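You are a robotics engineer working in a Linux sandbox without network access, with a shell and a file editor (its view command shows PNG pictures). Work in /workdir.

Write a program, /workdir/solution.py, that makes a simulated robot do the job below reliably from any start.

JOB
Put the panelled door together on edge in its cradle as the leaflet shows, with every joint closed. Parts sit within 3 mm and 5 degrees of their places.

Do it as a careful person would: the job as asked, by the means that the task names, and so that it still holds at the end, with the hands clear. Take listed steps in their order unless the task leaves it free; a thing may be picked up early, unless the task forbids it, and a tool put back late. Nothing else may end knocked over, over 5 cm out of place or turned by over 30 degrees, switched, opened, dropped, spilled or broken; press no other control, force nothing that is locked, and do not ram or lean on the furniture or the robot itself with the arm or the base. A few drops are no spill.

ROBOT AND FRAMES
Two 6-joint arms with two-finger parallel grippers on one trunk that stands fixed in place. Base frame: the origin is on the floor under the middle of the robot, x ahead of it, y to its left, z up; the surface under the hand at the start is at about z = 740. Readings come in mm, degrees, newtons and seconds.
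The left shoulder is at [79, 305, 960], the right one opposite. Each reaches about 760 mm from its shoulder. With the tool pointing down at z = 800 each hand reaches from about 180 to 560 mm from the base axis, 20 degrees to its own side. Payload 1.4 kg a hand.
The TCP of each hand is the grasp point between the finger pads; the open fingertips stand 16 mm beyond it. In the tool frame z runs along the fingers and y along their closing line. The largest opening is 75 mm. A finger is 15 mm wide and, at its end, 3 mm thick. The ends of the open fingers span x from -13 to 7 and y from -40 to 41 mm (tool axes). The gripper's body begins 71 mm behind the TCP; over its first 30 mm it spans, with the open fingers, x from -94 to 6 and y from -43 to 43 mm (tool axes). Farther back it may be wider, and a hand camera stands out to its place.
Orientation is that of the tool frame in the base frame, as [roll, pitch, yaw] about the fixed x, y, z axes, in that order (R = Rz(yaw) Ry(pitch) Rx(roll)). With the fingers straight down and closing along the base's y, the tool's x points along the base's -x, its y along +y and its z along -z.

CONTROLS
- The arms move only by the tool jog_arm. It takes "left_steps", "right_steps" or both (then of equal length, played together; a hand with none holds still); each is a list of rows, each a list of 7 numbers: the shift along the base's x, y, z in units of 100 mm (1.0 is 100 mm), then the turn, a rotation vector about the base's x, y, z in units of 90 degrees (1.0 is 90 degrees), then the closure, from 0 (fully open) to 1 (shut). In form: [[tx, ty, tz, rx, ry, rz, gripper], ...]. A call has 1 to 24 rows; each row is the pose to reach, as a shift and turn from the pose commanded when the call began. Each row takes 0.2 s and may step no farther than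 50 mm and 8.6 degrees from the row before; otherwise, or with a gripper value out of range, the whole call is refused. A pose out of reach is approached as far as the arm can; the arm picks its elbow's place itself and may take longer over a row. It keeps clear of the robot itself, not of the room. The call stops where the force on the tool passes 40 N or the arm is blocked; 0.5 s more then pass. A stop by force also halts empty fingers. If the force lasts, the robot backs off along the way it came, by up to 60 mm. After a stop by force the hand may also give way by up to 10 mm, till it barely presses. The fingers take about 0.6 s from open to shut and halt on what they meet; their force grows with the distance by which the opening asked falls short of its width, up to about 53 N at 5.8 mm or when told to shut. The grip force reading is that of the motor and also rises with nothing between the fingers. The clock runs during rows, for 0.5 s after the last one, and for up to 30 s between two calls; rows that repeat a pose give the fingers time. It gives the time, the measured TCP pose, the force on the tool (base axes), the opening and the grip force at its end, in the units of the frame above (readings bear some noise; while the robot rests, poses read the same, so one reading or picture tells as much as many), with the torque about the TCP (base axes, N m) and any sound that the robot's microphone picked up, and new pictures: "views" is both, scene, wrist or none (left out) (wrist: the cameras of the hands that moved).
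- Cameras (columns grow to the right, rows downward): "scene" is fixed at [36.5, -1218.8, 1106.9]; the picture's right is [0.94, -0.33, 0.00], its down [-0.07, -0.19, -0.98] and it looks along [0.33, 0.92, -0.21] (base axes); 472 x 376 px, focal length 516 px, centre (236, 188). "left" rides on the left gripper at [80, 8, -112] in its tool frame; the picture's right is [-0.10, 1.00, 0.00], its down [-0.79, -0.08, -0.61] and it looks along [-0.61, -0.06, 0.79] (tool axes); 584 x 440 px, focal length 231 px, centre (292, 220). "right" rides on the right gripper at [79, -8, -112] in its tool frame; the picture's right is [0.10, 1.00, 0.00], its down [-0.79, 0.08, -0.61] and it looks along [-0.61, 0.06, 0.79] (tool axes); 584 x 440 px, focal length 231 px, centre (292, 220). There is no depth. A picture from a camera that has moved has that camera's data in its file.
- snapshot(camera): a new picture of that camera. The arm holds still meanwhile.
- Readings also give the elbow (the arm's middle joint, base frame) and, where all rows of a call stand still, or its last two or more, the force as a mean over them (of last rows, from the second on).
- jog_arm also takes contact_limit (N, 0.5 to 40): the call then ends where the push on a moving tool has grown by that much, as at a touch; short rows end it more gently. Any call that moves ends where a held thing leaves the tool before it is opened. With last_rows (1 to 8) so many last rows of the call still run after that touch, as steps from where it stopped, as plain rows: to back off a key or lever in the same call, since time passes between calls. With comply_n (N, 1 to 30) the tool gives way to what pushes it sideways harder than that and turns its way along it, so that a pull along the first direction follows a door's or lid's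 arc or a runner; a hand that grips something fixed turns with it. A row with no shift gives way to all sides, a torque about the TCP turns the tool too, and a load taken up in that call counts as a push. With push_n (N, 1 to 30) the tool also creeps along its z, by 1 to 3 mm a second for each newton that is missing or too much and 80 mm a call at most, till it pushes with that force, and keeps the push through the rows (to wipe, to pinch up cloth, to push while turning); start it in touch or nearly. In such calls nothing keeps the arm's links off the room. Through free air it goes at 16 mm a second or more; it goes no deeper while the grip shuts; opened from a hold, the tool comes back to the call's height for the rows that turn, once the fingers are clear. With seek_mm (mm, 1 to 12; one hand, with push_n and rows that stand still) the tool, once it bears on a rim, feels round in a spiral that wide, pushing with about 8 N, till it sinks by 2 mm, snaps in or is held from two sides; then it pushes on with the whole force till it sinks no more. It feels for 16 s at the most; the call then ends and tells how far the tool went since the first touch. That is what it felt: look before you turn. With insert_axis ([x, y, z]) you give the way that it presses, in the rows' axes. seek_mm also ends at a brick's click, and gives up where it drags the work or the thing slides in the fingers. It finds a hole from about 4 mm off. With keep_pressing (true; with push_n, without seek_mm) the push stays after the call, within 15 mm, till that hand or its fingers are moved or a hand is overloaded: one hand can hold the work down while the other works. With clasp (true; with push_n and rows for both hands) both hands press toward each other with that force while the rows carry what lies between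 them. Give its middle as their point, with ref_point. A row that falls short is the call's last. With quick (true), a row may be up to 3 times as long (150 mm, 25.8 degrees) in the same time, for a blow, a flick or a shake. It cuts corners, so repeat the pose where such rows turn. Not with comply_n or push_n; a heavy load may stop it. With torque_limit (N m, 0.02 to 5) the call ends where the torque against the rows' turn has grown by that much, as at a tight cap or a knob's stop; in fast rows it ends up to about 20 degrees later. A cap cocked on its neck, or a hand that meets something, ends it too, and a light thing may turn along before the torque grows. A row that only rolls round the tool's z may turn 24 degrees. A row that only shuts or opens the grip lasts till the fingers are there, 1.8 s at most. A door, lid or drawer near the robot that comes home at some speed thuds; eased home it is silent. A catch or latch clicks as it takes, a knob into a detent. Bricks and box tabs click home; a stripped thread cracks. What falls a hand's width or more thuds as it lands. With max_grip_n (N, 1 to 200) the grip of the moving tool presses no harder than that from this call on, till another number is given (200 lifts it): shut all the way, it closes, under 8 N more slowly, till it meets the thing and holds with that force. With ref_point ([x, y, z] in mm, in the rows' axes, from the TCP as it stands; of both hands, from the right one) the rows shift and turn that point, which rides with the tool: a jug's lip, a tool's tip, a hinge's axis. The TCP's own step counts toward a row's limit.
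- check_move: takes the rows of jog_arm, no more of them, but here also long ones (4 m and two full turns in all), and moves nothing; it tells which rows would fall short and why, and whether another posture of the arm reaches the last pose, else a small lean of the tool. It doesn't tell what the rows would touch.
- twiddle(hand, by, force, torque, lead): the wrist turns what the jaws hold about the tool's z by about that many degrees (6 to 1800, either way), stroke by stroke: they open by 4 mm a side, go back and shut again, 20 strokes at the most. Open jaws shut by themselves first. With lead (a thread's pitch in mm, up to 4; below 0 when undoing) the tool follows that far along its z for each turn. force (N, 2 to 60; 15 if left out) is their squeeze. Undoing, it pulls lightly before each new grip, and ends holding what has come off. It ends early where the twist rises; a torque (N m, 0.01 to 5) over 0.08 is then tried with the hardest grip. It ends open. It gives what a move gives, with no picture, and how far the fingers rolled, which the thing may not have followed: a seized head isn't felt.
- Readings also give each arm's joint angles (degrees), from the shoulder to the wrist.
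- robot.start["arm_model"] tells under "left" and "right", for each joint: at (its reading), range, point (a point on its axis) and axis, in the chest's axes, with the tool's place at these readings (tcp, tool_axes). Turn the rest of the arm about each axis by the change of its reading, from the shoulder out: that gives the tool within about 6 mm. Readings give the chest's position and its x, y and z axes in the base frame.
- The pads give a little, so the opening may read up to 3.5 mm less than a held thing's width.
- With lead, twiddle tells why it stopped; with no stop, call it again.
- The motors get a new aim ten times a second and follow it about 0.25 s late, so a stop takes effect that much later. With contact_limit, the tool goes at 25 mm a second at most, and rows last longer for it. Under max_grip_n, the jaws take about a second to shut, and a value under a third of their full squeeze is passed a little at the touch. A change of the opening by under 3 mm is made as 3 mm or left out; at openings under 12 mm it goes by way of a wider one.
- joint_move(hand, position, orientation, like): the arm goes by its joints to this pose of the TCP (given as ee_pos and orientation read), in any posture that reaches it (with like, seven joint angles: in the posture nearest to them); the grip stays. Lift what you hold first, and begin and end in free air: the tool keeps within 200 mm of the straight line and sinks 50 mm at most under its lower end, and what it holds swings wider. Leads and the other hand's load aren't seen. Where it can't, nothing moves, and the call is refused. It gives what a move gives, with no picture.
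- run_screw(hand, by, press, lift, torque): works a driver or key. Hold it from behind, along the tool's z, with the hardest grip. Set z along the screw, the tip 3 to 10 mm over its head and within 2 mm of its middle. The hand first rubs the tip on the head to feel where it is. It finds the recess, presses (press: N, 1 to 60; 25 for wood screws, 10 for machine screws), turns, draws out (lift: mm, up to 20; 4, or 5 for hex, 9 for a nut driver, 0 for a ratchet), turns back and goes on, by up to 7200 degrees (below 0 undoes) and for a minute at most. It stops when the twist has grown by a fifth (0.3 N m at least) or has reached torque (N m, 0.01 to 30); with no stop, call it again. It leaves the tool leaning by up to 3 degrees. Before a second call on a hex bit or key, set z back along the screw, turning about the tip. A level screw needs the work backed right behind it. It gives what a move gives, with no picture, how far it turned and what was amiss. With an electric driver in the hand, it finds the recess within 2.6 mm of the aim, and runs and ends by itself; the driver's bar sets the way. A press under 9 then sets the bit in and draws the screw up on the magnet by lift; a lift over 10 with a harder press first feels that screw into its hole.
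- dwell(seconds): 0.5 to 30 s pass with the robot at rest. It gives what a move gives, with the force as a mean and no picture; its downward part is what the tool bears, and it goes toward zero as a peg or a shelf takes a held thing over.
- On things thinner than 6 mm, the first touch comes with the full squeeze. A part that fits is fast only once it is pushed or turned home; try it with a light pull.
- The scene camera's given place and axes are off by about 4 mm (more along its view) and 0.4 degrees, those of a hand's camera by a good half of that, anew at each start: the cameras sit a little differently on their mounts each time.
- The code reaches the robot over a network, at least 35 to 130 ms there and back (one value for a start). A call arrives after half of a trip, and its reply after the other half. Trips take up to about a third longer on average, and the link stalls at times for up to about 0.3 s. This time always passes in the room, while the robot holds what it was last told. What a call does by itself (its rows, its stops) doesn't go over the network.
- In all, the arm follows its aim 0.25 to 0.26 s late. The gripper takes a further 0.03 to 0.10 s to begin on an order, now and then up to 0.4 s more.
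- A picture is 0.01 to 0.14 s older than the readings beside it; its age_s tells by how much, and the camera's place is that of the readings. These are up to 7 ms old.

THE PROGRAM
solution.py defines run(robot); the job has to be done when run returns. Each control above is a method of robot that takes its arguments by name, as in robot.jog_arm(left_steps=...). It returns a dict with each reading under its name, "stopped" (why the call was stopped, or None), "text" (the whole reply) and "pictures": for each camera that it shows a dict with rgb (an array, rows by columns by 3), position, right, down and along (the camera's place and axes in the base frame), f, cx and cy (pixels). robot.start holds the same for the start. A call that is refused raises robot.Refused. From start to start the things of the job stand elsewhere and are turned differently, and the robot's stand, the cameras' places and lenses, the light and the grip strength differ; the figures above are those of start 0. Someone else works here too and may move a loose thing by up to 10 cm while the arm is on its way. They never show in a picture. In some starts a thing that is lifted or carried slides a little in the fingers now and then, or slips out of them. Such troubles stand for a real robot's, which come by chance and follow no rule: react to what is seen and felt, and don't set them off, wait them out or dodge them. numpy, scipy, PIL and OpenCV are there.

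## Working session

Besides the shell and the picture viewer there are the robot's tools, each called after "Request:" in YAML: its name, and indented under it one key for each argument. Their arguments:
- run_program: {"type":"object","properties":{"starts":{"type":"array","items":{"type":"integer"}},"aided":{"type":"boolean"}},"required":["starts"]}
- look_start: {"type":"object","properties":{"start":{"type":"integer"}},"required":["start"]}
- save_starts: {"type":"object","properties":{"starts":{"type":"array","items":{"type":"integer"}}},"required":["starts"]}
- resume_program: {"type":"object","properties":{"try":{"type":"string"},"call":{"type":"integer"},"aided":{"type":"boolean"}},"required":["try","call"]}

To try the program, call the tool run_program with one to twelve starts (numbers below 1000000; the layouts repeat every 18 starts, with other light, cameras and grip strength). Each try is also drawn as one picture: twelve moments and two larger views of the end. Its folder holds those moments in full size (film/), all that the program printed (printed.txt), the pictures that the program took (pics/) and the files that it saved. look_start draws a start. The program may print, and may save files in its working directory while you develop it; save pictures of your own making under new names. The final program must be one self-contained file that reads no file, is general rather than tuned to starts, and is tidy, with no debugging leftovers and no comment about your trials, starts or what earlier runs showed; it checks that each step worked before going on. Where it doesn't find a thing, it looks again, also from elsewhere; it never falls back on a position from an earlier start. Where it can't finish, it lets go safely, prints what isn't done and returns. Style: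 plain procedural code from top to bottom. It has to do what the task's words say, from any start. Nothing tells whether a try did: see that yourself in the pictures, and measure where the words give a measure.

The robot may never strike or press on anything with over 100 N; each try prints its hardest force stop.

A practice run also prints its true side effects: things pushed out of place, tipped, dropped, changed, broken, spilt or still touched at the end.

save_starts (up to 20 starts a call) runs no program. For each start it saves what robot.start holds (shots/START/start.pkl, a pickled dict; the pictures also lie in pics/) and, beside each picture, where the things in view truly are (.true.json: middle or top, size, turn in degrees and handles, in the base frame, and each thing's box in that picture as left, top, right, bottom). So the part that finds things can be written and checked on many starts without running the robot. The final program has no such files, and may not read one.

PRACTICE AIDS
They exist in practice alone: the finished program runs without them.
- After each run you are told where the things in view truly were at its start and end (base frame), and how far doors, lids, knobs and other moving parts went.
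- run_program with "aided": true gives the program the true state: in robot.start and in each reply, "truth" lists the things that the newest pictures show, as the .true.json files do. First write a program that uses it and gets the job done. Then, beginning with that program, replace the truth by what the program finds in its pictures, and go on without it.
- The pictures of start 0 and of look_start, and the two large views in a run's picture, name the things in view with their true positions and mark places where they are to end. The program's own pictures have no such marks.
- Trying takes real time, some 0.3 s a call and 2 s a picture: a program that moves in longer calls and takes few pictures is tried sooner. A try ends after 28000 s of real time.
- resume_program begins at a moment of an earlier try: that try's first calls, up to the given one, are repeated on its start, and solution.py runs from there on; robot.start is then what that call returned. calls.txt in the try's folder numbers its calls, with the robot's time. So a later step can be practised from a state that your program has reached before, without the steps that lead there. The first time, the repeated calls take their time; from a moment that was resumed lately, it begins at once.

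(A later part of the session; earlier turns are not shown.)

View /workdir/dev/s.png

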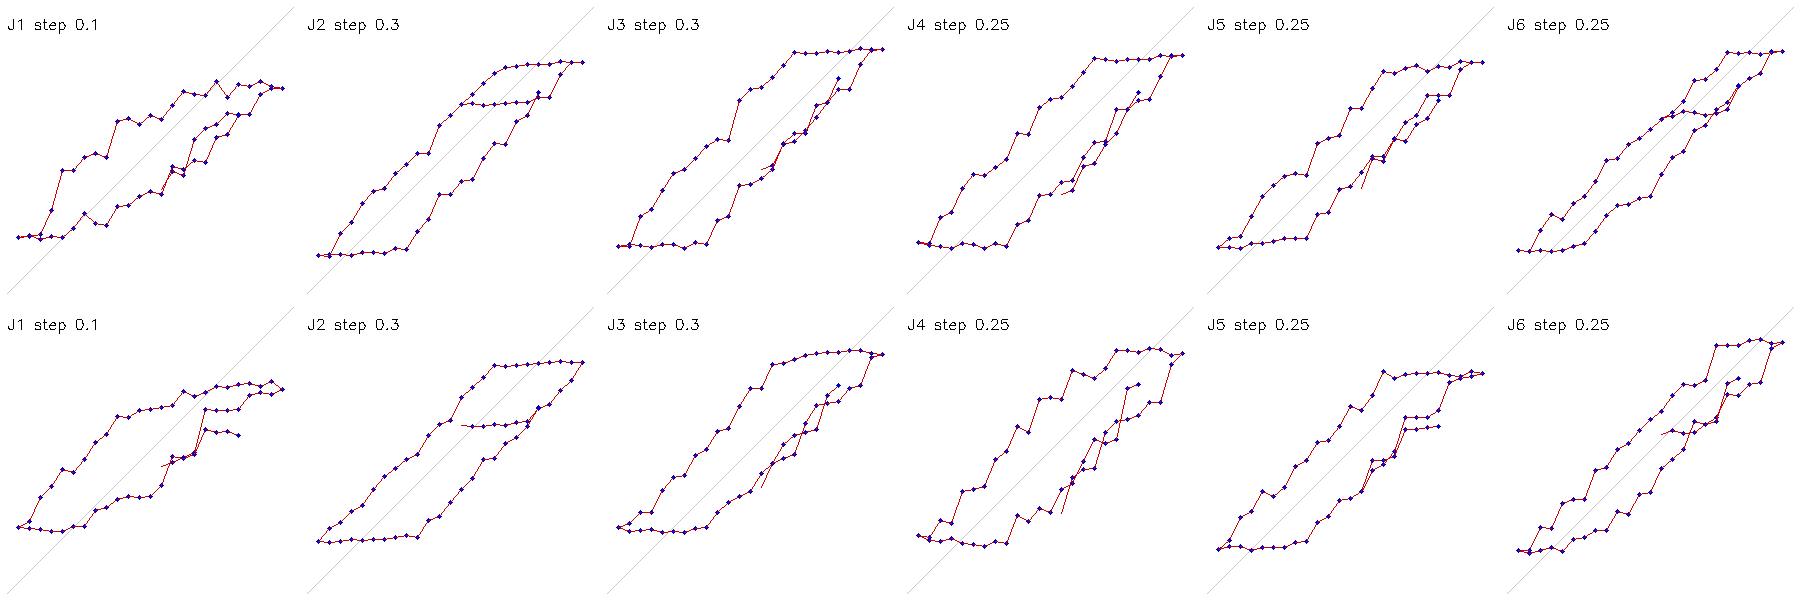

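```bash
cd /workdir; wc -l src/*.py; cat src/a_kin.py src/c_world.py
```

```text
  152 src/a_kin.py
  185 src/b_see.py
  204 src/c_world.py
  215 src/d_move.py
  300 src/e_find.py
  153 src/f_grasp.py
  202 src/g_work.py
 1411 total
"""Puts the panelled door together in its cradle.

The hand cameras are fitted to box models of the parts. A Kalman filter turns these fits into the poses of the parts
and the errors of both arms. Grasps and paths are planned on that estimate, and the joints are mated by touch.
Lengths are in mm, angles in degrees, forces in N. A part's x is its thickness, its y runs along the door, its z up.
"""
from functools import cache
from itertools import islice
from types import SimpleNamespace

import cv2
import numpy as np
from scipy.sparse.csgraph import dijkstra
from scipy.spatial.transform import Rotation as Rot

HANDS = ("left", "right")
OTHER = {"left": "right", "right": "left"}
SIDE = {"left": 1.0, "right": -1.0}
Q_LOW = np.array([-148.0, -88.0, 18.0, -88.0, 2.0, -118.0])
Q_HIGH = np.array([173.0, 118.0, 175.0, 88.0, 178.0, 118.0])
EX, EY, EZ = np.eye(3)


# ---------------------------------------------------------------- poses and arm kinematics

def pose(R=None, p=(0.0, 0.0, 0.0)):
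    R = np.eye(3) if R is None else R
    T = np.zeros(np.broadcast_shapes(R.shape[:-2], np.shape(p)[:-1]) + (4, 4))
    T[..., :3, :3], T[..., :3, 3], T[..., 3, 3] = R, p, 1.0
    return T


def rot(vector):
    return cv2.Rodrigues(np.radians(np.asarray(vector, float)))[0]


def twist(e):
    return pose(rot(e[3:]), e[:3])


def turn_of(T):
    return Rot.from_matrix(T[..., :3, :3]).as_rotvec(degrees=True)


def inv(T):
    R = np.swapaxes(T[..., :3, :3], -1, -2)
    return pose(R, -(R @ T[..., :3, 3:])[..., 0])


def apply(T, points):
    points = np.asarray(points, float)
    if points.ndim == 1:
        return T[..., :3, :3] @ points + T[..., :3, 3]
    return points @ np.swapaxes(T[..., :3, :3], -1, -2) + T[..., None, :3, 3]


def shifted(T, d):
    return pose(T[..., :3, :3], T[..., :3, 3] + d)


def turned(T, vector, point):
    """The pose T turned about a point of the base frame."""
    R = rot(vector)
    return pose(R, point - R @ point) @ T


def between(A, B, s):
    return pose(rot(s * turn_of(B @ inv(A))) @ A[:3, :3], (1 - s) * A[:3, 3] + s * B[:3, 3])


def adjoint(T):
    """Maps a small motion in the frame T to the same motion about the base frame's origin."""
    R = T[:3, :3]
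    return np.block([[R, np.radians(np.cross(T[:3, 3], R.T)).T], [np.zeros((3, 3)), R]])


def chain(hand, q):
    """Points and axes of the six joints, and the tool's pose, for one posture or many."""
    s = SIDE[hand]
    q1, q2, q3, q4, q5, q6 = np.moveaxis(np.radians(q)[..., None], -2, 0)
    phi, psi, theta, swing, roll = -s * q1, q2 + q3 - np.pi / 2, q2 + q3 + q4 - np.pi / 2, s * (q5 - np.pi / 2), -s * q6
    out, n = np.cos(phi) * EX + np.sin(phi) * EY, np.cos(phi) * EY - np.sin(phi) * EX
    base = (60.0, 300.0 * s, 960.0) + 0 * out
    shoulder = base + 20 * out
    elbow = shoulder + 264 * (np.sin(q2) * out + np.cos(q2) * EZ)
    fore = elbow + (245 * np.cos(psi) + 60 * np.sin(psi)) * out + (60 * np.cos(psi) - 245 * np.sin(psi)) * EZ
    u, v = np.cos(theta) * out - np.sin(theta) * EZ, np.sin(theta) * out + np.cos(theta) * EZ
    wrist = fore + 74 * u
    z, y0 = np.cos(swing) * u + np.sin(swing) * n, np.cos(swing) * n - np.sin(swing) * u
    x, y = np.sin(roll) * y0 - np.cos(roll) * v, np.cos(roll) * y0 + np.sin(roll) * v
    return (np.stack([base, shoulder, elbow, fore, wrist, wrist], -2),
            np.stack([0 * n - s * EZ, n, n, n, s * v, -s * z], -2),
            pose(np.stack([x, y, z], -1), wrist + 166.3 * z + 44 * x))


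def fk(hand, q):
    return chain(hand, q)[2]


def ik(hand, T):
    """Joint angles for tool poses (one or many); NaN where the arm is too short."""
    s = SIDE[hand]
    x, z = T[..., :3, 0], T[..., :3, 2]
    w = T[..., :3, 3] - 166.3 * z - 44 * x - (60.0, 300.0 * s, 960.0)
    phi = np.arctan2(w[..., 1], w[..., 0])
    c, sn = np.cos(phi), np.sin(phi)
    zr, zn = c * z[..., 0] + sn * z[..., 1], c * z[..., 1] - sn * z[..., 0]
    xr, xn = c * x[..., 0] + sn * x[..., 1], c * x[..., 1] - sn * x[..., 0]
    theta = (np.arctan2(-z[..., 2], zr) + np.pi / 2) % (2 * np.pi) - np.pi / 2
    r = np.hypot(w[..., 0], w[..., 1]) - 20 - 74 * np.cos(theta)
    h = w[..., 2] + 74 * np.sin(theta)
    d, fore = np.hypot(r, h), np.hypot(245, 60)
    with np.errstate(invalid="ignore"):
        swing = np.arcsin(np.clip(zn, -1, 1))
        q2 = np.arctan2(r, h) - np.arccos((d * d + 264 ** 2 - fore ** 2) / (2 * 264 * d))
    psi = np.arctan2(264 * np.cos(q2) - h, r - 264 * np.sin(q2)) + np.arctan2(60, 245)
    xu = xr * np.cos(theta) - x[..., 2] * np.sin(theta)
    xv = xr * np.sin(theta) + x[..., 2] * np.cos(theta)
    roll = np.arctan2(np.cos(swing) * xn - np.sin(swing) * xu, -xv)
    return np.degrees(np.stack([-s * phi, q2, psi - q2 + np.pi / 2, theta - psi, np.pi / 2 + s * swing, -s * roll], -1))


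def leeway(q):
    """Degrees left to the nearest joint limit; negative for postures that the arm can't take."""
    return np.nan_to_num(np.minimum(q - Q_LOW, Q_HIGH - q), nan=-99.0).min(-1)


def jacobian(hand, q, point):
    """Shift of a point that rides on the tool, and the turn, per degree of each joint."""
    points, axes, _ = chain(hand, q)
    return np.vstack([np.radians(np.cross(axes, point - points)).T, axes.T])


def gravity(hand, q):
    """Torque (N m) that the arm's weight puts on each joint."""
    points, axes, T = chain(hand, q)
    middles = [(points[..., k, :] + points[..., min(k + 1, 5), :]) / 2 for k in range(1, 5)] + [apply(T, (-35, 0, -90))]
    torque = 0.0
    for k, (mass, middle) in enumerate(zip((1.47, 0.98, 0.47, 0.4, 0.8), middles)):
        lever = middle[..., None, :] - points
        torque += 0.00981 * mass * (lever[..., 0] * axes[..., 1] - lever[..., 1] * axes[..., 0]) * (np.arange(6) < k + 2)
    return torque


def read_pose(reading, hand):
    R = Rot.from_euler("xyz", reading[hand + "_orientation"], degrees=True).as_matrix()
    return pose(R, reading[hand + "_ee_pos"])


def tool(p, yaw=0.0, tilt=0.0, roll=0.0):
    """Tool pose: fingers down, tilted forward, headed by yaw and rolled about the fingers."""
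    return pose(rot(yaw * EZ) @ rot((180 - tilt) * EY) @ rot(roll * EZ), p)


# ---------------------------------------------------------------- the things, and what is known of them and the arms

TABLE = 740.0
BOTH = (1, -1)
STILE_RIMS = np.array([((x * half, s * y0, 18), (x * half, s * y1, 18)) for x in BOTH for s in BOTH
                       for half, y0, y1 in ((4.2, 0, 8.5), (3.3, 8.5, 112), (4.2, 112, 132))]
                      + [((-4.2, s * 132, 18), (4.2, s * 132, 18)) for s in BOTH])
MODELS = {
    "cradle": solid([(-40, 40, -170, 170, 0, 12)] + [(-26, 26, s * 140.5, s * 156, 12, 34) for s in BOTH]
                    + [(x * 10.5, x * 26, s * 96, s * 140.5, 12, 34) for x in BOTH for s in BOTH], "beech"),
    "bottom stile": solid([(-10, 10, -140, 140, -18, 18)], "ash", STILE_RIMS),
    "top stile": solid([(-10, 10, -140, 140, -18, 18)], "ash", -STILE_RIMS),
    "rail": solid([(-10, 10, -18, 18, -69, 69)] + [(-4, 4, -10, 10, s * 69, s * 87) for s in BOTH], "ash",
                  [((x * 3.3, -18, -69), (x * 3.3, -18, 69)) for x in BOTH], 85),
    "muntin": solid([(-10, 10, -16, 16, -69, 69)] + [(-4, 4, -8.5, 8.5, s * 69, s * 87) for s in BOTH], "ash",
                    [((x * 3.3, s * 16, -69), (x * 3.3, s * 16, 69)) for x in BOTH for s in BOTH], 85),
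    "panel": solid([(-3, 3, -50, 50, -75, 75), (-5.5, 5.5, -36, 36, -58, 58)], "walnut"),
    "holder": solid([(-48, 48, -65, 65, 0, 25)], "beech"),
    "leaflet": solid([(0, 1, -210, 210, 0, 305)], "paper"),
}
KINDS = {name: name.removeprefix("first ").removeprefix("second ") for name in (
    "cradle", "bottom stile", "top stile", "first rail", "second rail", "muntin", "holder", "first panel",
    "second panel", "leaflet")}
STILES = ("bottom stile", "top stile")
RAILS = ("first rail", "second rail")
STICKS = RAILS + ("muntin",)
PANELS = ("first panel", "second panel")

# Each arm's errors: joint offsets, backlash, scatter from move to move, bending per N m, its foot, its camera.
OFFSET, PLAY, WOBBLE, BENDING, FOOT, MOUNT = (slice(6 * k, 6 * k + 6) for k in range(6))
ARM_MEAN = np.r_[np.zeros(6), -0.15, -0.04, 0, 0, -0.1, -0.1, np.zeros(6), 0, 0.02, 0, 0.3, 0.2, 0, np.zeros(12)]
ARM_SIGMA = np.r_[[1.8] * 6, [0.08] * 6, 0.06, 0.07, 0.07, 0.1, 0.1, 0.1, 0, 0.05, 0.05, 0.25, 0.25, 0,
                  3, 3, 3, 1.0, 1.0, 0, 2, 2, 3, 0.25, 0.25, 0.25]
ARM_AT = {"left": np.arange(36), "right": np.arange(36, 72)}
THING_AT = {name: np.arange(6) + 72 + 6 * k for k, name in enumerate(KINDS)}
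STATES = 72 + 6 * len(KINDS)
STIFFNESS = np.radians([80.0, 80.0, 80.0, 10.0, 10.0, 10.0])
FRICTION = np.array([0.35, 1.0, 0.95, 0.8, 0.7, 0.75])


def new_state(robot):
    S = SimpleNamespace(robot=robot, things={}, arms={}, missing=set(KINDS), in_holder=set(PANELS), done=[], looks=0,
                        x=np.zeros(STATES), P=np.zeros((STATES, STATES)))
    for hand in HANDS:
        at = ARM_AT[hand]
        S.x[at], S.P[at, at] = ARM_MEAN, ARM_SIGMA ** 2
        q, picture = ik(hand, read_pose(robot.start, hand)), robot.start["pictures"][hand]
        lens = {"f": picture["f"], "centre": np.array([picture["cx"], picture["cy"]]) - 0.5, "shape": np.shape(picture["rgb"])}
        S.arms[hand] = SimpleNamespace(q=q, aim=q, side=np.zeros(6), lash=np.zeros(6), sag=np.zeros(6),
                                       friction=FRICTION.copy(), closure=0.0, width=robot.start[hand + "_width"], holds=None,
                                       mount=inv(fk(hand, q)) @ camera_pose(picture), lens=lens)
    return S


def note_posture(S, hand, q):
    arm, at = S.arms[hand], ARM_AT[hand][WOBBLE]
    if np.abs(q - arm.q).max() > 0.25:
        S.x[at] = S.P[at] = S.P[:, at] = 0
        S.P[at, at] = ARM_SIGMA[WOBBLE] ** 2
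    arm.lash = np.where(np.abs(q - arm.q) > 2, arm.side, np.clip(arm.lash + (q - arm.q) / 0.16, -1, 1))
    arm.q = q


def take_readings(S, reply):
    for hand, arm in S.arms.items():
        note_posture(S, hand, ik(hand, read_pose(reply, hand)))
        arm.width = reply[hand + "_width"]


def foot_pose(S, hand):
    foot = pose(None, (60.0, 300.0 * SIDE[hand], 900.0))
    return foot @ twist(S.x[ARM_AT[hand]][FOOT]) @ inv(foot), foot


def bent(S, hand, q):
    """True joint angles for these readings."""
    errors = S.x[ARM_AT[hand]]
    return q + errors[OFFSET] + errors[BENDING] * gravity(hand, q)


def solve(S, hand, T):
    """The joint readings at which the tool truly has these poses."""
    true = ik(hand, inv(foot_pose(S, hand)[0]) @ T)
    return 2 * true - bent(S, hand, true)


def strain(S, hand):
    """Torque (N m) with which each joint presses on the work."""
    arm = S.arms[hand]
    beyond = arm.aim - arm.q - arm.sag
    return STIFFNESS * (beyond - np.clip(beyond, -1.3 * FRICTION, 1.3 * FRICTION))


def hand_state(S, hand):
    """The tool's true pose, and how it moves with each error."""
    arm, at = S.arms[hand], ARM_AT[hand]
    errors = S.x[at]
    load = gravity(hand, arm.q) - strain(S, hand)
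    q = arm.q + errors[OFFSET] + errors[PLAY] * arm.lash + errors[WOBBLE] + errors[BENDING] * load
    base, foot = foot_pose(S, hand)
    J = adjoint(base) @ jacobian(hand, q, np.zeros(3))
    rows = np.zeros((6, STATES))
    rows[:, at[:30]] = np.hstack([J, J * arm.lash, J, J * load, adjoint(foot)])
    return base @ fk(hand, q), rows


def thing_state(S, name):
    thing = S.things[name]
    T, rows = hand_state(S, thing.hand) if thing.hand else (pose(), np.zeros((6, STATES)))
    T = T @ thing.T @ twist(S.x[THING_AT[name]])
    rows[:, THING_AT[name]] = adjoint(T)
    return T, rows


def camera_state(S, view):
    T, rows = hand_state(S, view["hand"])
    at = ARM_AT[view["hand"]][MOUNT]
    T = T @ S.arms[view["hand"]].mount @ twist(S.x[at])
    rows[:, at] = adjoint(T)
    return T, rows


def hand_pose(S, hand):
    return hand_state(S, hand)[0]


def where(S, name):
    return thing_state(S, name)[0]


def loosen(S, name, sigma, frame=None):
    """Allows for an unknown shift and turn of a thing, in the given frame or in base axes about its middle."""
    T = where(S, name)
    A = adjoint(inv(T) @ (pose(None, T[:3, 3]) if frame is None else frame)) * sigma
    S.P[np.ix_(THING_AT[name], THING_AT[name])] += A @ A.T


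def define(S, name, T, sigma, rows=0.0, hand=None, frame=None):
    """Gives a thing a pose whose error follows the rows, and is otherwise as large as sigma."""
    carrier, carried = hand_state(S, hand) if hand else (pose(), np.zeros((6, STATES)))
    F = np.eye(STATES)
    F[THING_AT[name]] = adjoint(inv(T)) @ (rows - carried)
    S.P, S.x[THING_AT[name]] = F @ S.P @ F.T, 0
    S.things[name] = SimpleNamespace(T=inv(carrier) @ T, hand=hand)
    loosen(S, name, sigma, frame)


def gripper_body(width):
    steps = ((-13, 6, 9, 16), (-19, 9, 1, 9), (-27, 12, -8, 1), (-38, 15, -18, -8), (-52, 18, -29, -18),
             (-72, 22, -42, -29), (-94, 28, -71, -42))
    boxes = [(x, 7, s * width / 2, s * (width / 2 + y), z0, z1) for x, y, z0, z1 in steps for s in BOTH]
    return blocks(boxes + [(-94, 8, -48, 48, -101, -61), (-79, -9, -36, 36, -200, -101), (-9, 105, -24, 24, -141, -106)])


def arm_bodies(S, hand, q=None):
    """An arm as boxes: gripper, wrist, forearm and upper arm."""
    points, axes, T = chain(hand, bent(S, hand, S.arms[hand].q if q is None else q))
    base = foot_pose(S, hand)[0]
    bodies = [(gripper_body(S.arms[hand].width), base @ T)]
    for k in (3, 2, 1):
        along = points[k + 1] - points[k]
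        length = np.linalg.norm(along)
        R = np.array([along / length, axes[1], np.cross(along / length, axes[1])]).T
        bodies.append((blocks([(-35, length + 35, -45, 45, -40, 72 if k == 3 else 40)]), base @ pose(R, points[k])))
    return bodies


def scene_from(S, view, C):
    """The known things, then the other arm, in the frame of the camera at C."""
    bodies = [(MODELS[KINDS[name]], where(S, name)) for name in S.things] + arm_bodies(S, OTHER[view["hand"]])
    return [(model, inv(C) @ T) for model, T in bodies]


def fit(S, view, names, limit=40):
    """Fits the named things to a picture. Gives the new x and P, and each thing's count and quality of edges."""
    start, order = S.x, list(S.things)
    values, vectors = np.linalg.eigh(S.P)
    root, e = vectors * np.sqrt(np.maximum(values, 0)), np.zeros(STATES)
    result = start, S.P, {}
    for step in range(5):
        C, camera_rows = camera_state(S, view)
        edges = visible_edges(view, scene_from(S, view, C), [order.index(name) for name in names], 5.0 if step else 7.0)
        if len(edges["uv"]) < 10:
            break
        pixels, A = edge_jacobian(view, edges) @ adjoint(inv(C)), np.zeros((len(edges["uv"]), STATES))
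        for name in names:
            own = edges["thing"] == order.index(name)
            A[own] = pixels[own] @ ((thing_state(S, name)[1] - camera_rows) @ root)
        values, vectors = np.linalg.eigh(A.T @ A)
        V = vectors[:, -max(1, (values > 0.02).sum()):]
        reach = int(np.clip(3 * np.percentile(np.linalg.norm(A, axis=1), 80), 4, (limit, 8, 4, 4, 4)[step]))
        change, H, quality = align(view, edges, A @ V, e @ V, 1 if reach == 4 else reach ** 2 // 6, reach)
        e = V @ (e @ V + change)
        S.x = start + root @ e
        gain = root @ V
        seen = {name: quality[edges["thing"] == order.index(name)] for name in names}
        result = (S.x, S.P - gain @ (np.eye(len(H)) - np.linalg.inv(H)) @ gain.T,
                  {name: (len(q), q.mean()) for name, q in seen.items() if len(q)})
        if step and np.abs(A @ V @ change).max() < 0.7:
            break
    S.x = start
    return result
```

```bash
cd /workdir; cat src/d_move.py src/e_find.py
```

```text
# ---------------------------------------------------------------- keeping clear of things, and moving

FIXTURES = blocks([(100, 1100, -1100, 1100, 600, TABLE), (-150, 155, -460, 460, 600, 865), (-45, 45, -45, 45, 865, 1700)]
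                  + [(15, 105, s * 255, s * 345, 865, 1000) for s in BOTH])
JOINT_WEIGHT = np.array([1.0, 1.0, 0.8, 0.6, 0.5, 0.3])
UNREACHED = "can't reach there"


class Trouble(Exception):
    """A step that didn't work out."""


class NoWay(Trouble):
    """A place that a hand can't get to."""


@cache
def hand_balls(width):
    """Balls (x, y, z, radius) that make up a gripper with this opening."""
    balls = [(x, y, -76, 15) for x in (-80, -55, -30, -6) for y in (-30, 0, 30)]
    balls += [(-44, 0, -105, 42), (-44, 0, -135, 36), (-44, 0, -166, 48), (88, 0, -123, 24), (50, 0, -123, 10)]
    for z in np.linspace(14, -68, 8):
        far = np.interp(z, (-58, 14), (-91, -11))
        for x in np.linspace(far, 5, int((5 - far) / 15) + 2):
            balls += [(x, s * (width / 2 + y), z, 2) for s in BOTH for y in (2, np.interp(z, (-58, 14), (25, 3)))]
    return np.array(balls, float)


def part_balls(name, T):
    model = MODELS[KINDS[name]]
    sizes = np.ceil((model["high"][0] - model["low"][0]) / 14).astype(int) + 1
    grid = np.meshgrid(*map(np.linspace, model["low"][0], model["high"][0], np.where(sizes > 3, sizes, 2)))
    tips = np.vstack([model["low"], model["high"]])
    points = apply(T, np.vstack([np.stack(grid, -1).reshape(-1, 3), tips]))
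    return np.c_[points, np.zeros(len(points))]


def as_boxes(bodies):
    frames = np.concatenate([inv(T @ pose(None, (m["low"] + m["high"]) / 2)) for m, T in bodies])
    return frames.astype(np.float32), np.concatenate([(m["high"] - m["low"]) / 2 for m, _ in bodies]).astype(np.float32)


def obstacles(S, hand=None, skip=None, extra=()):
    """Boxes to keep clear of: the room, the things, and with a wide berth a hand's fellow and further arm bodies."""
    names = [name for name in S.things if name != skip and S.things[name].hand in (None, OTHER.get(hand))]
    arms = [({"low": model["low"] - 28, "high": model["high"] + 28}, T)
            for model, T in list(extra) + (arm_bodies(S, OTHER[hand]) if hand else [])]
    return as_boxes([(FIXTURES, pose())] + [(MODELS[KINDS[name]], where(S, name)) for name in names] + arms)


def box_distances(boxes, points):
    frames, halves = boxes
    local = (points.astype(np.float32) @ frames[:, :3, :3].reshape(-1, 3).T).reshape(points.shape[:-1] + (-1, 3))
    out = np.abs(local + frames[:, :3, 3]) - halves
    x, y, z = np.moveaxis(np.maximum(out, 0), -1, 0)
    return np.sqrt(x * x + y * y + z * z) + np.minimum(np.maximum(np.maximum(out[..., 0], out[..., 1]), out[..., 2]), 0)


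def gap(balls, T, boxes):
    return (box_distances(boxes, apply(T, balls[:, :3])).min(-1) - balls[:, 3]).min(-1)


def clearance(S, hand, Q, balls, boxes):
    """How near the arm, with these balls on its tool, comes to the boxes in each posture."""
    points, axes, T = chain(hand, bent(S, hand, np.atleast_2d(Q)))
    upper, fore = (points[:, k, None] + np.linspace(0, 1, 5)[:, None] * (points[:, k + 1] - points[:, k])[:, None] for k in (1, 2))
    hand_points = apply(T, balls[:, :3])
    motor = points[:, 4:5] + 42 * SIDE[hand] * axes[:, 4:5]
    centres = apply(foot_pose(S, hand)[0], np.concatenate([hand_points, upper[:, 2:4], fore, motor], 1))
    radii = np.r_[balls[:, 3], 40, 40, 55, 45, 45, 45, 52, 36]
    near = box_distances(boxes, centres[:, np.r_[0:len(balls):7, -8:0]]).min((0, 1)) < 170
    near[0] = True
    own = np.linalg.norm(hand_points[:, :, None] - upper[:, None], axis=-1).min(-1) - balls[:, 3] - 40
    return np.minimum((box_distances((boxes[0][near], boxes[1][near]), centres).min(-1) - radii).min(-1), own.min(-1))


def carried_balls(S, hand):
    arm = S.arms[hand]
    if arm.holds is None:
        return hand_balls(round(arm.width))
    return np.vstack([hand_balls(round(arm.width)), part_balls(arm.holds, inv(hand_pose(S, hand)) @ where(S, arm.holds))])


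def steps_between(hand, a, b, shift, turn):
    """Postures on the joints' straight way from a to b, which move the tool by no more than shift and turn each."""
    T = fk(hand, np.linspace(a, b, 13))
    step = max(np.linalg.norm(np.diff(T[:, :3, 3], axis=0), axis=1).max() / shift,
               np.linalg.norm(turn_of(T[1:] @ inv(T[:-1])), axis=1).max() / turn)
    return np.linspace(a, b, int(12 * step) + 2)[1:]


def route(S, hand, goal, margin):
    """Postures that lead from the present one to the goal through free air, if there are any."""
    start, balls, boxes = S.arms[hand].q, carried_balls(S, hand), obstacles(S, hand)
    ends = np.array([start, goal])
    room = clearance(S, hand, ends, balls, boxes)

    def free(a, b):
        Q = steps_between(hand, a, b, 16, 4)
        away = np.linalg.norm((Q[:, None] - ends) * JOINT_WEIGHT, axis=-1)
        return np.all(clearance(S, hand, Q, balls, boxes) > np.minimum(room - 2 + margin ** 2 / 480 * away, margin).min(1))

    if free(start, goal):
        return [goal]
    rng = np.random.default_rng(margin)
    moves = [(-back, 0, up) for back in (0, 60, 120) for up in (0, 40, 90, 150, 220)][1:]
    lifted = [solve(S, hand, shifted(T, np.array(moves))) for T in fk(hand, bent(S, hand, ends))]
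    spread = start + rng.random((240, 1)) * (goal - start) + rng.normal(size=(240, 6)) * 22 * rng.random((240, 1)) ** 0.5
    nodes = np.vstack(lifted + [spread])
    nodes = nodes[leeway(nodes) > 3]
    nodes = np.vstack([ends, nodes[np.concatenate([clearance(S, hand, Q, balls, boxes) for Q in np.array_split(nodes, 8)]) > margin + 4]])
    cost = np.linalg.norm((nodes[:, None] - nodes) * JOINT_WEIGHT, axis=-1) ** 1.1 + 8
    checked = set()
    for _ in range(250):
        length, after = dijkstra(cost, indices=1, return_predecessors=True)
        if length[0] > 1e5:
            break
        path = [0]
        while path[-1] != 1:
            path.append(after[path[-1]])
        blocked = next(((a, b) for a, b in zip(path, path[1:])
                        if (a, b) not in checked and not (free(nodes[a], nodes[b]) and not checked.add((a, b)))), None)
        if blocked is None:
            return list(nodes[path[1:]])
        cost[blocked] = cost[blocked[::-1]] = 1e6
    return []


def send(S, hand, aims, **options):
    """Plays joint aims as rows of tool poses. Tells why the hand stopped, if it did."""
    arm = S.arms[hand]
    aims = np.clip(aims, Q_LOW + 0.3, Q_HIGH - 0.3)
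    Q = np.vstack([steps_between(hand, a, b, 45, 7.8) for a, b in zip([arm.aim, *aims], aims)])
    for some in np.array_split(Q, (len(Q) + 23) // 24):
        A, T = fk(hand, arm.aim), fk(hand, some)
        rows = np.c_[(T[:, :3, 3] - A[:3, 3]) / 100, turn_of(T @ inv(A)) / 90, np.full(len(T), arm.closure)]
        reply = S.robot.jog_arm(**{hand + "_steps": rows.tolist()}, **options)
        arm.aim = some[-1]
        take_readings(S, reply)
        if reply["stopped"] or "out of reach" in reply["text"]:
            for each in [h for h in HANDS if h == hand or f"({h} hand)" in reply["text"]]:
                S.arms[each].aim = S.arms[each].q
            return reply["stopped"] or UNREACHED
    return None


def lead(S, hand, Q):
    """Aims that carry the joints through these postures against their friction."""
    arm = S.arms[hand]
    last, aims = arm.q, []
    friction = arm.friction * np.interp(np.abs(Q - arm.q).max(0), (1, 3), (0.75, 1))
    for q in Q:
        moves = np.abs(q - last) > 0.1
        arm.side, last = np.where(moves, np.sign(q - last), arm.side), np.where(moves, q, last)
        aims.append(q + arm.sag + arm.side * friction)
    return np.array(aims)


def move(S, hand, Q):
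    """Goes through postures in free air, and learns how far the joints stay behind."""
    arm = S.arms[hand]
    far = np.abs(Q[-1] - arm.q) > 2
    stopped = send(S, hand, lead(S, hand, np.array([*Q, Q[-1], Q[-1]])))
    if stopped:
        raise (NoWay if stopped == UNREACHED else Trouble)(f"the {hand} hand {stopped}")
    behind = np.clip(Q[-1] - arm.q, -1.5, 1.5)
    arm.sag = np.clip(arm.sag + np.where(far, 0.6, 0.35) * behind, -2.5, 2.5)
    arm.friction = np.clip(arm.friction + 0.12 * far * arm.side * behind, 0.7 * FRICTION, 1.4 * FRICTION)


def travel(S, hand, goal):
    """Takes a free way to a posture."""
    way = leeway(goal) > 0 and (route(S, hand, goal, 24) or route(S, hand, goal, 12))
    if not way:
        raise NoWay(f"there is no free way for the {hand} hand")
    Q = [S.arms[hand].q]
    for q in way:
        Q += [*steps_between(hand, Q[-1], q, 32, 6.5), q]
    move(S, hand, Q[1:])


def postures(S, hand, poses):
    """Readings for these true tool poses, exact near the present one."""
    Q = solve(S, hand, np.array([hand_pose(S, hand), *poses]))
    Q = Q[1:] + S.arms[hand].q - Q[0]
    if not leeway(Q).min() > -1.5:
        raise NoWay(f"the {hand} hand can't reach there")
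    return Q


def line(A, B, step):
    """Poses on the straight way from A to B, about step mm apart."""
    length = np.linalg.norm(B[:3, 3] - A[:3, 3]) + 3 * np.linalg.norm(turn_of(B @ inv(A)))
    return [between(A, B, s) for s in np.linspace(0, 1, int(length / step) + 2)[1:]]


def glide(S, hand, T, step=8.0):
    move(S, hand, postures(S, hand, line(hand_pose(S, hand), T, step)))


def settle(S, hand, T, within=1.2, point=(0, 0, 0)):
    """Glides to a pose, and corrects till a point of the tool's frame is that near to its place."""
    for _ in range(4):
        now = hand_pose(S, hand)
        if np.linalg.norm(apply(now, point) - apply(T, point)) < within and np.linalg.norm(turn_of(now @ inv(T))) < 1.0:
            break
        glide(S, hand, T)


def set_fingers(S, hand, opening):
    arm = S.arms[hand]
    arm.closure = float(np.clip(1 - opening / 75, 0, 1))
    return send(S, hand, [arm.aim] * 3)


# ---------------------------------------------------------------- finding things, and following them

CELL = 3.0
GRID = np.stack(np.meshgrid(np.arange(120, 840, CELL), np.arange(-600, 760, CELL), [TABLE]), -1)[:, :, 0]
POOR_FIT = {"cradle": 0.4, "bottom stile": 0.36, "top stile": 0.36, "rail": 0.28, "muntin": 0.28, "panel": 0.2,
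            "holder": 0.3, "leaflet": 0.15}
SHAPES = {  # stuff, height, width, length, yaws, least score, least quality, the things that have this footprint
    "cradle": ("wood", 12, 80, 340, range(-24, 25, 4), 0.45, 0.56, ("cradle",)),
    "stile": ("wood", 35, 20, 280, range(0, 180, 3), 0.55, 0.58, STILES),
    "holder": ("wood", 24, 96, 130, range(-90, 90, 6), 0.6, 0.42, ("holder",)),
    "stick": ("wood", 19, 34, 172, range(0, 180, 5), 0.68, 0.42, STICKS),
    "leaflet": ("paper", 40, 40, 420, range(-28, 29, 4), 0.45, 0.4, ("leaflet",)),
}
SURVEY = ((245, 430, 12, 5), (310, 330, 0, 30), (340, 130, -10, 42), (260, 150, -10, 6))


def blank_view(S, hand):
    arm = S.arms[hand]
    return {**arm.lens, "hand": hand, "mask": gripper_mask(hand, arm.width, arm.lens["shape"])}


def take_view(S, hand):
    """A new picture, with the arm's posture at that moment."""
    picture = S.robot.snapshot(camera=hand)["pictures"][hand]
    note_posture(S, hand, ik(hand, camera_pose(picture) @ inv(S.arms[hand].mount)))
    rgb = np.asarray(picture["rgb"], np.float32)
    return {**blank_view(S, hand), "rgb": rgb, "light": (rgb / 255) ** GAMMA}


def stuff_maps(S, view):
    """How much each pixel looks like wood and like paper, judged against the green table top."""
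    rgb = cv2.GaussianBlur(view["rgb"], (0, 0), 0.6)
    redness = (rgb[..., 0] - rgb[..., 1]) / (rgb.sum(-1) + 30)
    X = apply(inv(camera_state(S, view)[0]), GRID[40:-40:3, 35:-40:3])
    values, seen = sample(view, np.dstack([redness, rgb]), X)
    values = values[seen] if seen.sum() > 30 else np.dstack([redness, rgb]).reshape(-1, 4)
    red, _, _, blue = np.median(values[values[:, 0] <= np.percentile(values[:, 0], 55)], 0)
    wood = np.clip((redness - red) / max(-red, 0.03) / 0.35 - 1.6, 0, 1)
    paper = np.clip(rgb[..., 2] / blue / 0.25 - 5, 0, 1) * np.clip((rgb[..., 2] / (rgb[..., 0] + 1) - 0.66) / 0.08, 0, 1)
    paper = cv2.morphologyEx(paper * wood, cv2.MORPH_CLOSE, np.ones((9, 9), np.uint8))
    return {"wood": wood.astype(np.float32), "paper": paper.astype(np.float32)}


def footprints(S, view, stuff, height):
    """For each cell of the table, whether that stuff shows over it both low and high; a half where it is hidden."""
    if stuff not in view:
        view.update(stuff_maps(S, view))
    X = apply(inv(camera_state(S, view)[0]), GRID + np.multiply.outer((1, height), EZ)[:, None, None])
    values, seen = sample(view, view[stuff], X)
    cells = np.where(seen & (np.abs(X[..., :2]).max(-1) < 1.5 * X[..., 2]), values, np.float32(0.5)).min(0)
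    for name in [name for name, thing in S.things.items() if not thing.hand and name not in S.missing | {"leaflet"}]:
        model = MODELS[KINDS[name]]
        corners = np.stack(np.meshgrid(*zip(model["low"][0] - 3, model["high"][0] + 3)), -1).reshape(-1, 3)
        outline = (apply(where(S, name), corners) - GRID[0, 0])[:, :2] / CELL
        cv2.fillConvexPoly(cells, cv2.convexHull(np.round(outline).astype(np.int32)), 0)
    return cells


def rectangles(cells, width, length, yaws, shaded):
    """Poses on the table, best first, where a rectangle (width along x) is filled and its margins are free.

    With shaded, one long side may be filled too, since the thing hides the table there."""
    w, h = round(width / CELL), round(length / CELL)
    middle, found = np.array(cells.shape[1::-1]) / 2, []
    for yaw in yaws:
        R = rot(yaw * EZ)[:2, :2]
        size = (np.abs(R.T) @ middle * 2).astype(int) + (w, h)
        sums = cv2.integral(cv2.warpAffine(cells, np.c_[R, middle - R @ size / 2], tuple(size.tolist()), borderValue=0.5,
                                           flags=cv2.INTER_LINEAR | cv2.WARP_INVERSE_MAP), sdepth=cv2.CV_32F)

        def mean(x0, x1, y0, y1):
            a, b, c, d = (sums[y + 5:y - h - 6, x + 5:x - w - 6] for y in (y0, y1) for x in (x0, x1))
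            return (a + d - b - c) / ((x1 - x0) * (y1 - y0))

        sides, ends = (mean(-5, -1, 0, h), mean(w + 1, w + 5, 0, h)), (mean(0, w, -5, -1), mean(0, w, h + 1, h + 5))
        score = mean(0, w, 0, h) - (np.minimum(*sides) * 0.7 if shaded else sum(sides) * 0.45) - 0.35 * sum(ends)
        peaks = np.argwhere((score > 0.42) & (score == cv2.dilate(score, np.ones((9, 9), np.uint8))))[:20]
        found += [(score[i, j], yaw, GRID[0, 0, :2] + CELL * (middle + R @ ((j + 4.5 + w / 2, i + 4.5 + h / 2) - size / 2)))
                  for i, j in peaks]
    kept = []
    for score, yaw, place in sorted(found, key=lambda f: -f[0]):
        if all(np.any(np.abs(apply(inv(T), (*place, TABLE))[:2]) > (width / 2 + 10, length / 2)) for _, T in kept):
            kept.append((score, pose(rot(yaw * EZ), (*place, TABLE))))
    return kept[:4]


def groove_shade(S, view, name, face):
    """How much darker the middle line of a part's narrow face is than its flanks; NaN if the view doesn't tell."""
    model, C = MODELS[KINDS[name]], camera_state(S, view)[0]
    half, T = model["high"][0], inv(C) @ where(S, name)
    along = np.cross(EX, face)
    X = apply(T, face * half + np.linspace(-0.9, 0.9, 30)[:, None] * along * half + np.array([0, -6.6, 6.6])[:, None, None] * EX)
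    values, seen = sample(view, view["light"], X)
    uv = project(view, X)
    step = uv[0, -1] - uv[0, 0]
    apart = np.abs((uv[1] - uv[2]) @ (step[1], -step[0])) / np.linalg.norm(step)
    clear = cast(scene_from(S, view, C), X[0] / X[0, :, 2:])[0] > X[0, :, 2] - 1
    use = seen.all(0) & clear & (apart > 3.2)
    if use.sum() < 8:
        return np.nan
    shade = np.log(values[:, use].sum(-1) + 0.01)
    return np.median(np.minimum(shade[1], shade[2]) - shade[0])


def guess(S, view, places):
    """Fits things that a view shows near these poses. Gives the quality of the fit, and the state with them in it."""
    trial = SimpleNamespace(**{**vars(S), "things": {name: thing for name, thing in S.things.items() if name not in S.missing},
                               "x": S.x.copy(), "P": S.P.copy()})
    (first, T), *others = places.items()
    C, rows = camera_state(S, view)
    centre, ray = pose(None, T[:3, 3]), T[:3, 3] - C[:3, 3]
    rows = adjoint(inv(centre)) @ rows
    rows[:3] -= np.outer(ray / ray[2], rows[2])
    rows[3:5] = 0
    define(trial, first, T, (5, 5, 0.15, 0.1, 0.1, 3), adjoint(centre) @ rows)
    for name, T in others:
        define(trial, name, T, (0.7, 0.7, 0.2, 0.4, 0.4, 0.4), thing_state(trial, first)[1])
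    trial.x, trial.P, seen = fit(trial, view, list(places), 20)
    count = sum(n for n, _ in seen.values())
    return sum(n * quality for n, quality in seen.values()) / (count + 6), trial


def layouts(S, shape, name, T):
    """Poses of the things that make a footprint at T, turned as little as may be from how they were."""
    rest = {"stile": pose(None, 18 * EZ), "leaflet": pose(rot(30 * EY), -20 * EX),
            "stick": pose(rot(90 * EX) @ rot(90 * EZ), 10 * EZ)}.get(shape, pose())
    if name in S.things and (T @ rest)[:3, 1] @ where(S, name)[:3, 1] < 0:
        T = T @ pose(rot(180 * EZ))
    standing = {panel: T @ pose(None, (x, 0, 83)) for panel, x in zip(PANELS, (-26, 26)) if panel in S.in_holder}
    return {name: T @ rest, **(standing if shape == "holder" else {})}


def discover(S, view):
    """Searches a picture for the things that are missing."""
    for shape, (stuff, height, width, length, yaws, least_score, least_quality, names) in SHAPES.items():
        if not S.missing & set(names):
            continue
        for score, T in rectangles(footprints(S, view, stuff, height), width, length, yaws, shape in ("holder", "leaflet")):
            wanted = {KINDS[name]: name for name in names[::-1] if name in S.missing and score > least_score}
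            found = [(*guess(S, view, layouts(S, shape, name, T)), name) for name in wanted.values()]
            if shape == "stile":
                found = [(quality, trial, name) for quality, trial, name in found
                         if (groove_shade(trial, view, name, EZ) - 0.25) * (1 if name == "bottom stile" else -1) > 0]
            quality, trial, _ = max(found, key=lambda f: f[0], default=(0, None, None))
            if quality > least_quality:
                S.things, S.x, S.P = {**S.things, **trial.things}, trial.x, trial.P
                S.missing = S.missing - set(trial.things)


def look(S, hand):
    """Takes a picture, fits the known things to it and searches it for the missing ones.

    The view tells how well each thing was seen, and which were not where they should be."""
    view = take_view(S, hand)
    for name, thing in S.things.items():
        if thing.hand:
            loosen(S, name, (0.4, 0.05, 0.4, 0.15, 0.5, 0.15), hand_pose(S, thing.hand))
        elif name != "cradle" and name not in S.done:
            loosen(S, name, (0.15, 0.15, 0.03, 0.02, 0.02, 0.05))
    view["seen"], view["lost"] = {}, {}
    for _ in range(3):
        names = [name for name in S.things if name not in S.missing and name not in view["lost"]]
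        x, P, seen = fit(S, view, names) if names else (S.x, S.P, {})
        lost = {name: count for name, (count, quality) in seen.items() if count > 14 and quality < POOR_FIT[KINDS[name]]}
        view["lost"].update(lost)
        if not lost:
            S.x, S.P, view["seen"] = x, P, seen
            break
    for name in STILES + STICKS + ("holder",):
        if view["lost"].get(name, 0) > 30 and name not in S.done and not S.things[name].hand:
            S.missing = S.missing | {name} | (S.in_holder if name == "holder" else set())
    discover(S, view)
    return view


def park(S, hand):
    q = solve(S, hand, tool((235, SIDE[hand] * 490, 1020), SIDE[hand] * 48, 15))
    if np.abs(q - S.arms[hand].q).max() > 5:
        travel(S, hand, q)


def park_both(S):
    try:
        park(S, "left")
    except NoWay:
        pass
    for hand in ("right", "left"):
        park(S, hand)


def survey(S):
    """Looks over the table with both hands till all things are found."""
    park_both(S)
    for shift in (0, 70, -30):
        for hand in HANDS:
            for x, y, yaw, tilt in SURVEY:
                T = tool((x + shift / 2, SIDE[hand] * (y + shift), 1015), SIDE[hand] * (yaw + shift / 4), tilt + abs(shift) / 8)
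                travel(S, hand, solve(S, hand, T))
                look(S, hand)
            park(S, hand)
        if not S.missing:
            return
    S.missing -= {"leaflet"}
    if S.missing:
        raise Trouble("I can't find the " + " and the ".join(sorted(S.missing)))


def viewpoints(S, hand, points, near, far, faces=None, avoid=()):
    """Postures from which the hand's camera sees these points, best first, with their costs."""
    arm, rng, n = S.arms[hand], np.random.default_rng(S.looks), 12000
    S.looks += 1
    R = Rot.from_euler("ZYZ", rng.uniform((-130, 75, -100), (130, 180, 100), (n, 3)), degrees=True).as_matrix()
    ray = np.c_[rng.uniform((-0.7, -0.75), (0.7, -0.2), (n, 2)), np.ones(n)]
    distance, centre = rng.uniform(near, far, n), points.mean(0)
    T = pose(R, centre - (R @ apply(arm.mount, ray * (distance / np.linalg.norm(ray, axis=1))[:, None])[..., None])[..., 0])
    Q = solve(S, hand, T)
    good = (leeway(Q) > 7) & (T[:, 2, 3] > TABLE + 50)
    if not good.any():
        return []
    Q, C, distance = Q[good], T[good] @ arm.mount, distance[good]
    view = blank_view(S, hand)
    X = apply(inv(C), points)
    seen = sample(view, np.zeros(view["mask"].shape, np.float32), X)[1] & (np.abs(X[..., :2]).max(-1) < X[..., 2])
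    toward = (C[:, :3, 3] - centre) / distance[:, None]
    cost = distance / 70 + np.linalg.norm((Q - arm.q) * JOINT_WEIGHT, axis=1) / 70
    if faces is not None:
        cost += 8 * (1 - (toward @ faces.T).max(1))
    boxes, balls, found = obstacles(S, hand, extra=avoid), carried_balls(S, hand), []
    order = np.argsort(cost + 8 * (1 - seen.mean(1)))
    order = order[clearance(S, hand, Q[order], balls[balls[:, 3] > 20], boxes) > 24][:300]
    rooms = ((k, clearance(S, hand, Q[k], balls, boxes)[0]) for k in order)
    for k, room in islice(((k, room) for k, room in rooms if room > 24), 50):
        clear = cast(scene_from(S, view, C[k]), X[k] / X[k, :, 2:])[0] > X[k, :, 2] - 4
        found.append((cost[k] + 8 * (1 - np.mean(seen[k] & clear)) + max(45 - room, 0) / 25, hand, Q[k]))
    return sorted(found, key=lambda f: f[0])


def go_look(S, hands, points, near, far, faces=None, avoid=()):
    """Looks at the points with the hand that sees them best."""
    options = sorted((option for hand in hands for option in viewpoints(S, hand, points, near, far, faces, avoid)),
                     key=lambda option: option[0])
    for _, hand, q in options[:4]:
        try:
            travel(S, hand, q)
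        except NoWay:
            continue
        return look(S, hand)
    raise NoWay("there is no place to look from")


def corners(S, name):
    model = MODELS[KINDS[name]]
    return apply(where(S, name), np.stack(np.meshgrid(*zip(model["low"][0], model["high"][0])), -1).reshape(-1, 3))


def find_missing(S):
    """Looks for things that have been moved, first around their last places."""
    for near in (200, 280, 340):
        for name in sorted(S.missing - set(PANELS)):
            if name in S.missing:
                around = np.array([(x, y, 0) for x in (-70, 70) for y in (-70, 70)])
                go_look(S, HANDS, (corners(S, name)[:, None] + around).reshape(-1, 3), near, near + 120, EZ[None])
    if S.missing:
        survey(S)


def inspect(S, name):
    """Looks at a lying stick from the side to find its groove. Tells how much more it looks like a muntin than a rail."""
    for _ in range(5):
        find_missing(S)
        side = where(S, name)[:3, 1]
        view = go_look(S, HANDS, corners(S, name), 150, 260, 0.7 * np.array([EZ + side, EZ - side]))
        if name in view["lost"]:
            continue
        T, rows = thing_state(S, name)
        if (camera_state(S, view)[0][:3, 3] - T[:3, 3]) @ T[:3, 1] > 0:
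            T = T @ FLIPS[1]
        bare = SimpleNamespace(**{**vars(S), "missing": set(STICKS)})
        (as_muntin, _), (as_rail, trial) = (guess(bare, view, {kind: T}) for kind in ("muntin", RAILS[0]))
        shade = groove_shade(trial, view, RAILS[0], -EY)
        if max(as_muntin, as_rail) > 0.4 and np.isfinite(shade):
            define(S, name, T @ FLIPS[int(shade < 0.2)], (1, 1, 0, 0, 0, 0.3), rows)
            return as_muntin - as_rail + min(shade, 0.2)
    raise Trouble(f"I can't make out the {name}")


def swap(S, a, b):
    """Exchanges the names of two things."""
    order = np.arange(STATES)
    order[THING_AT[a]], order[THING_AT[b]] = THING_AT[b], THING_AT[a]
    S.x, S.P, S.things[a], S.things[b] = S.x[order], S.P[np.ix_(order, order)], S.things[b], S.things[a]


def sort_sticks(S):
    """Tells the muntin from the rails."""
    likeliest = max(STICKS, key=lambda name: inspect(S, name))
    find_missing(S)
    swap(S, likeliest, "muntin")
```

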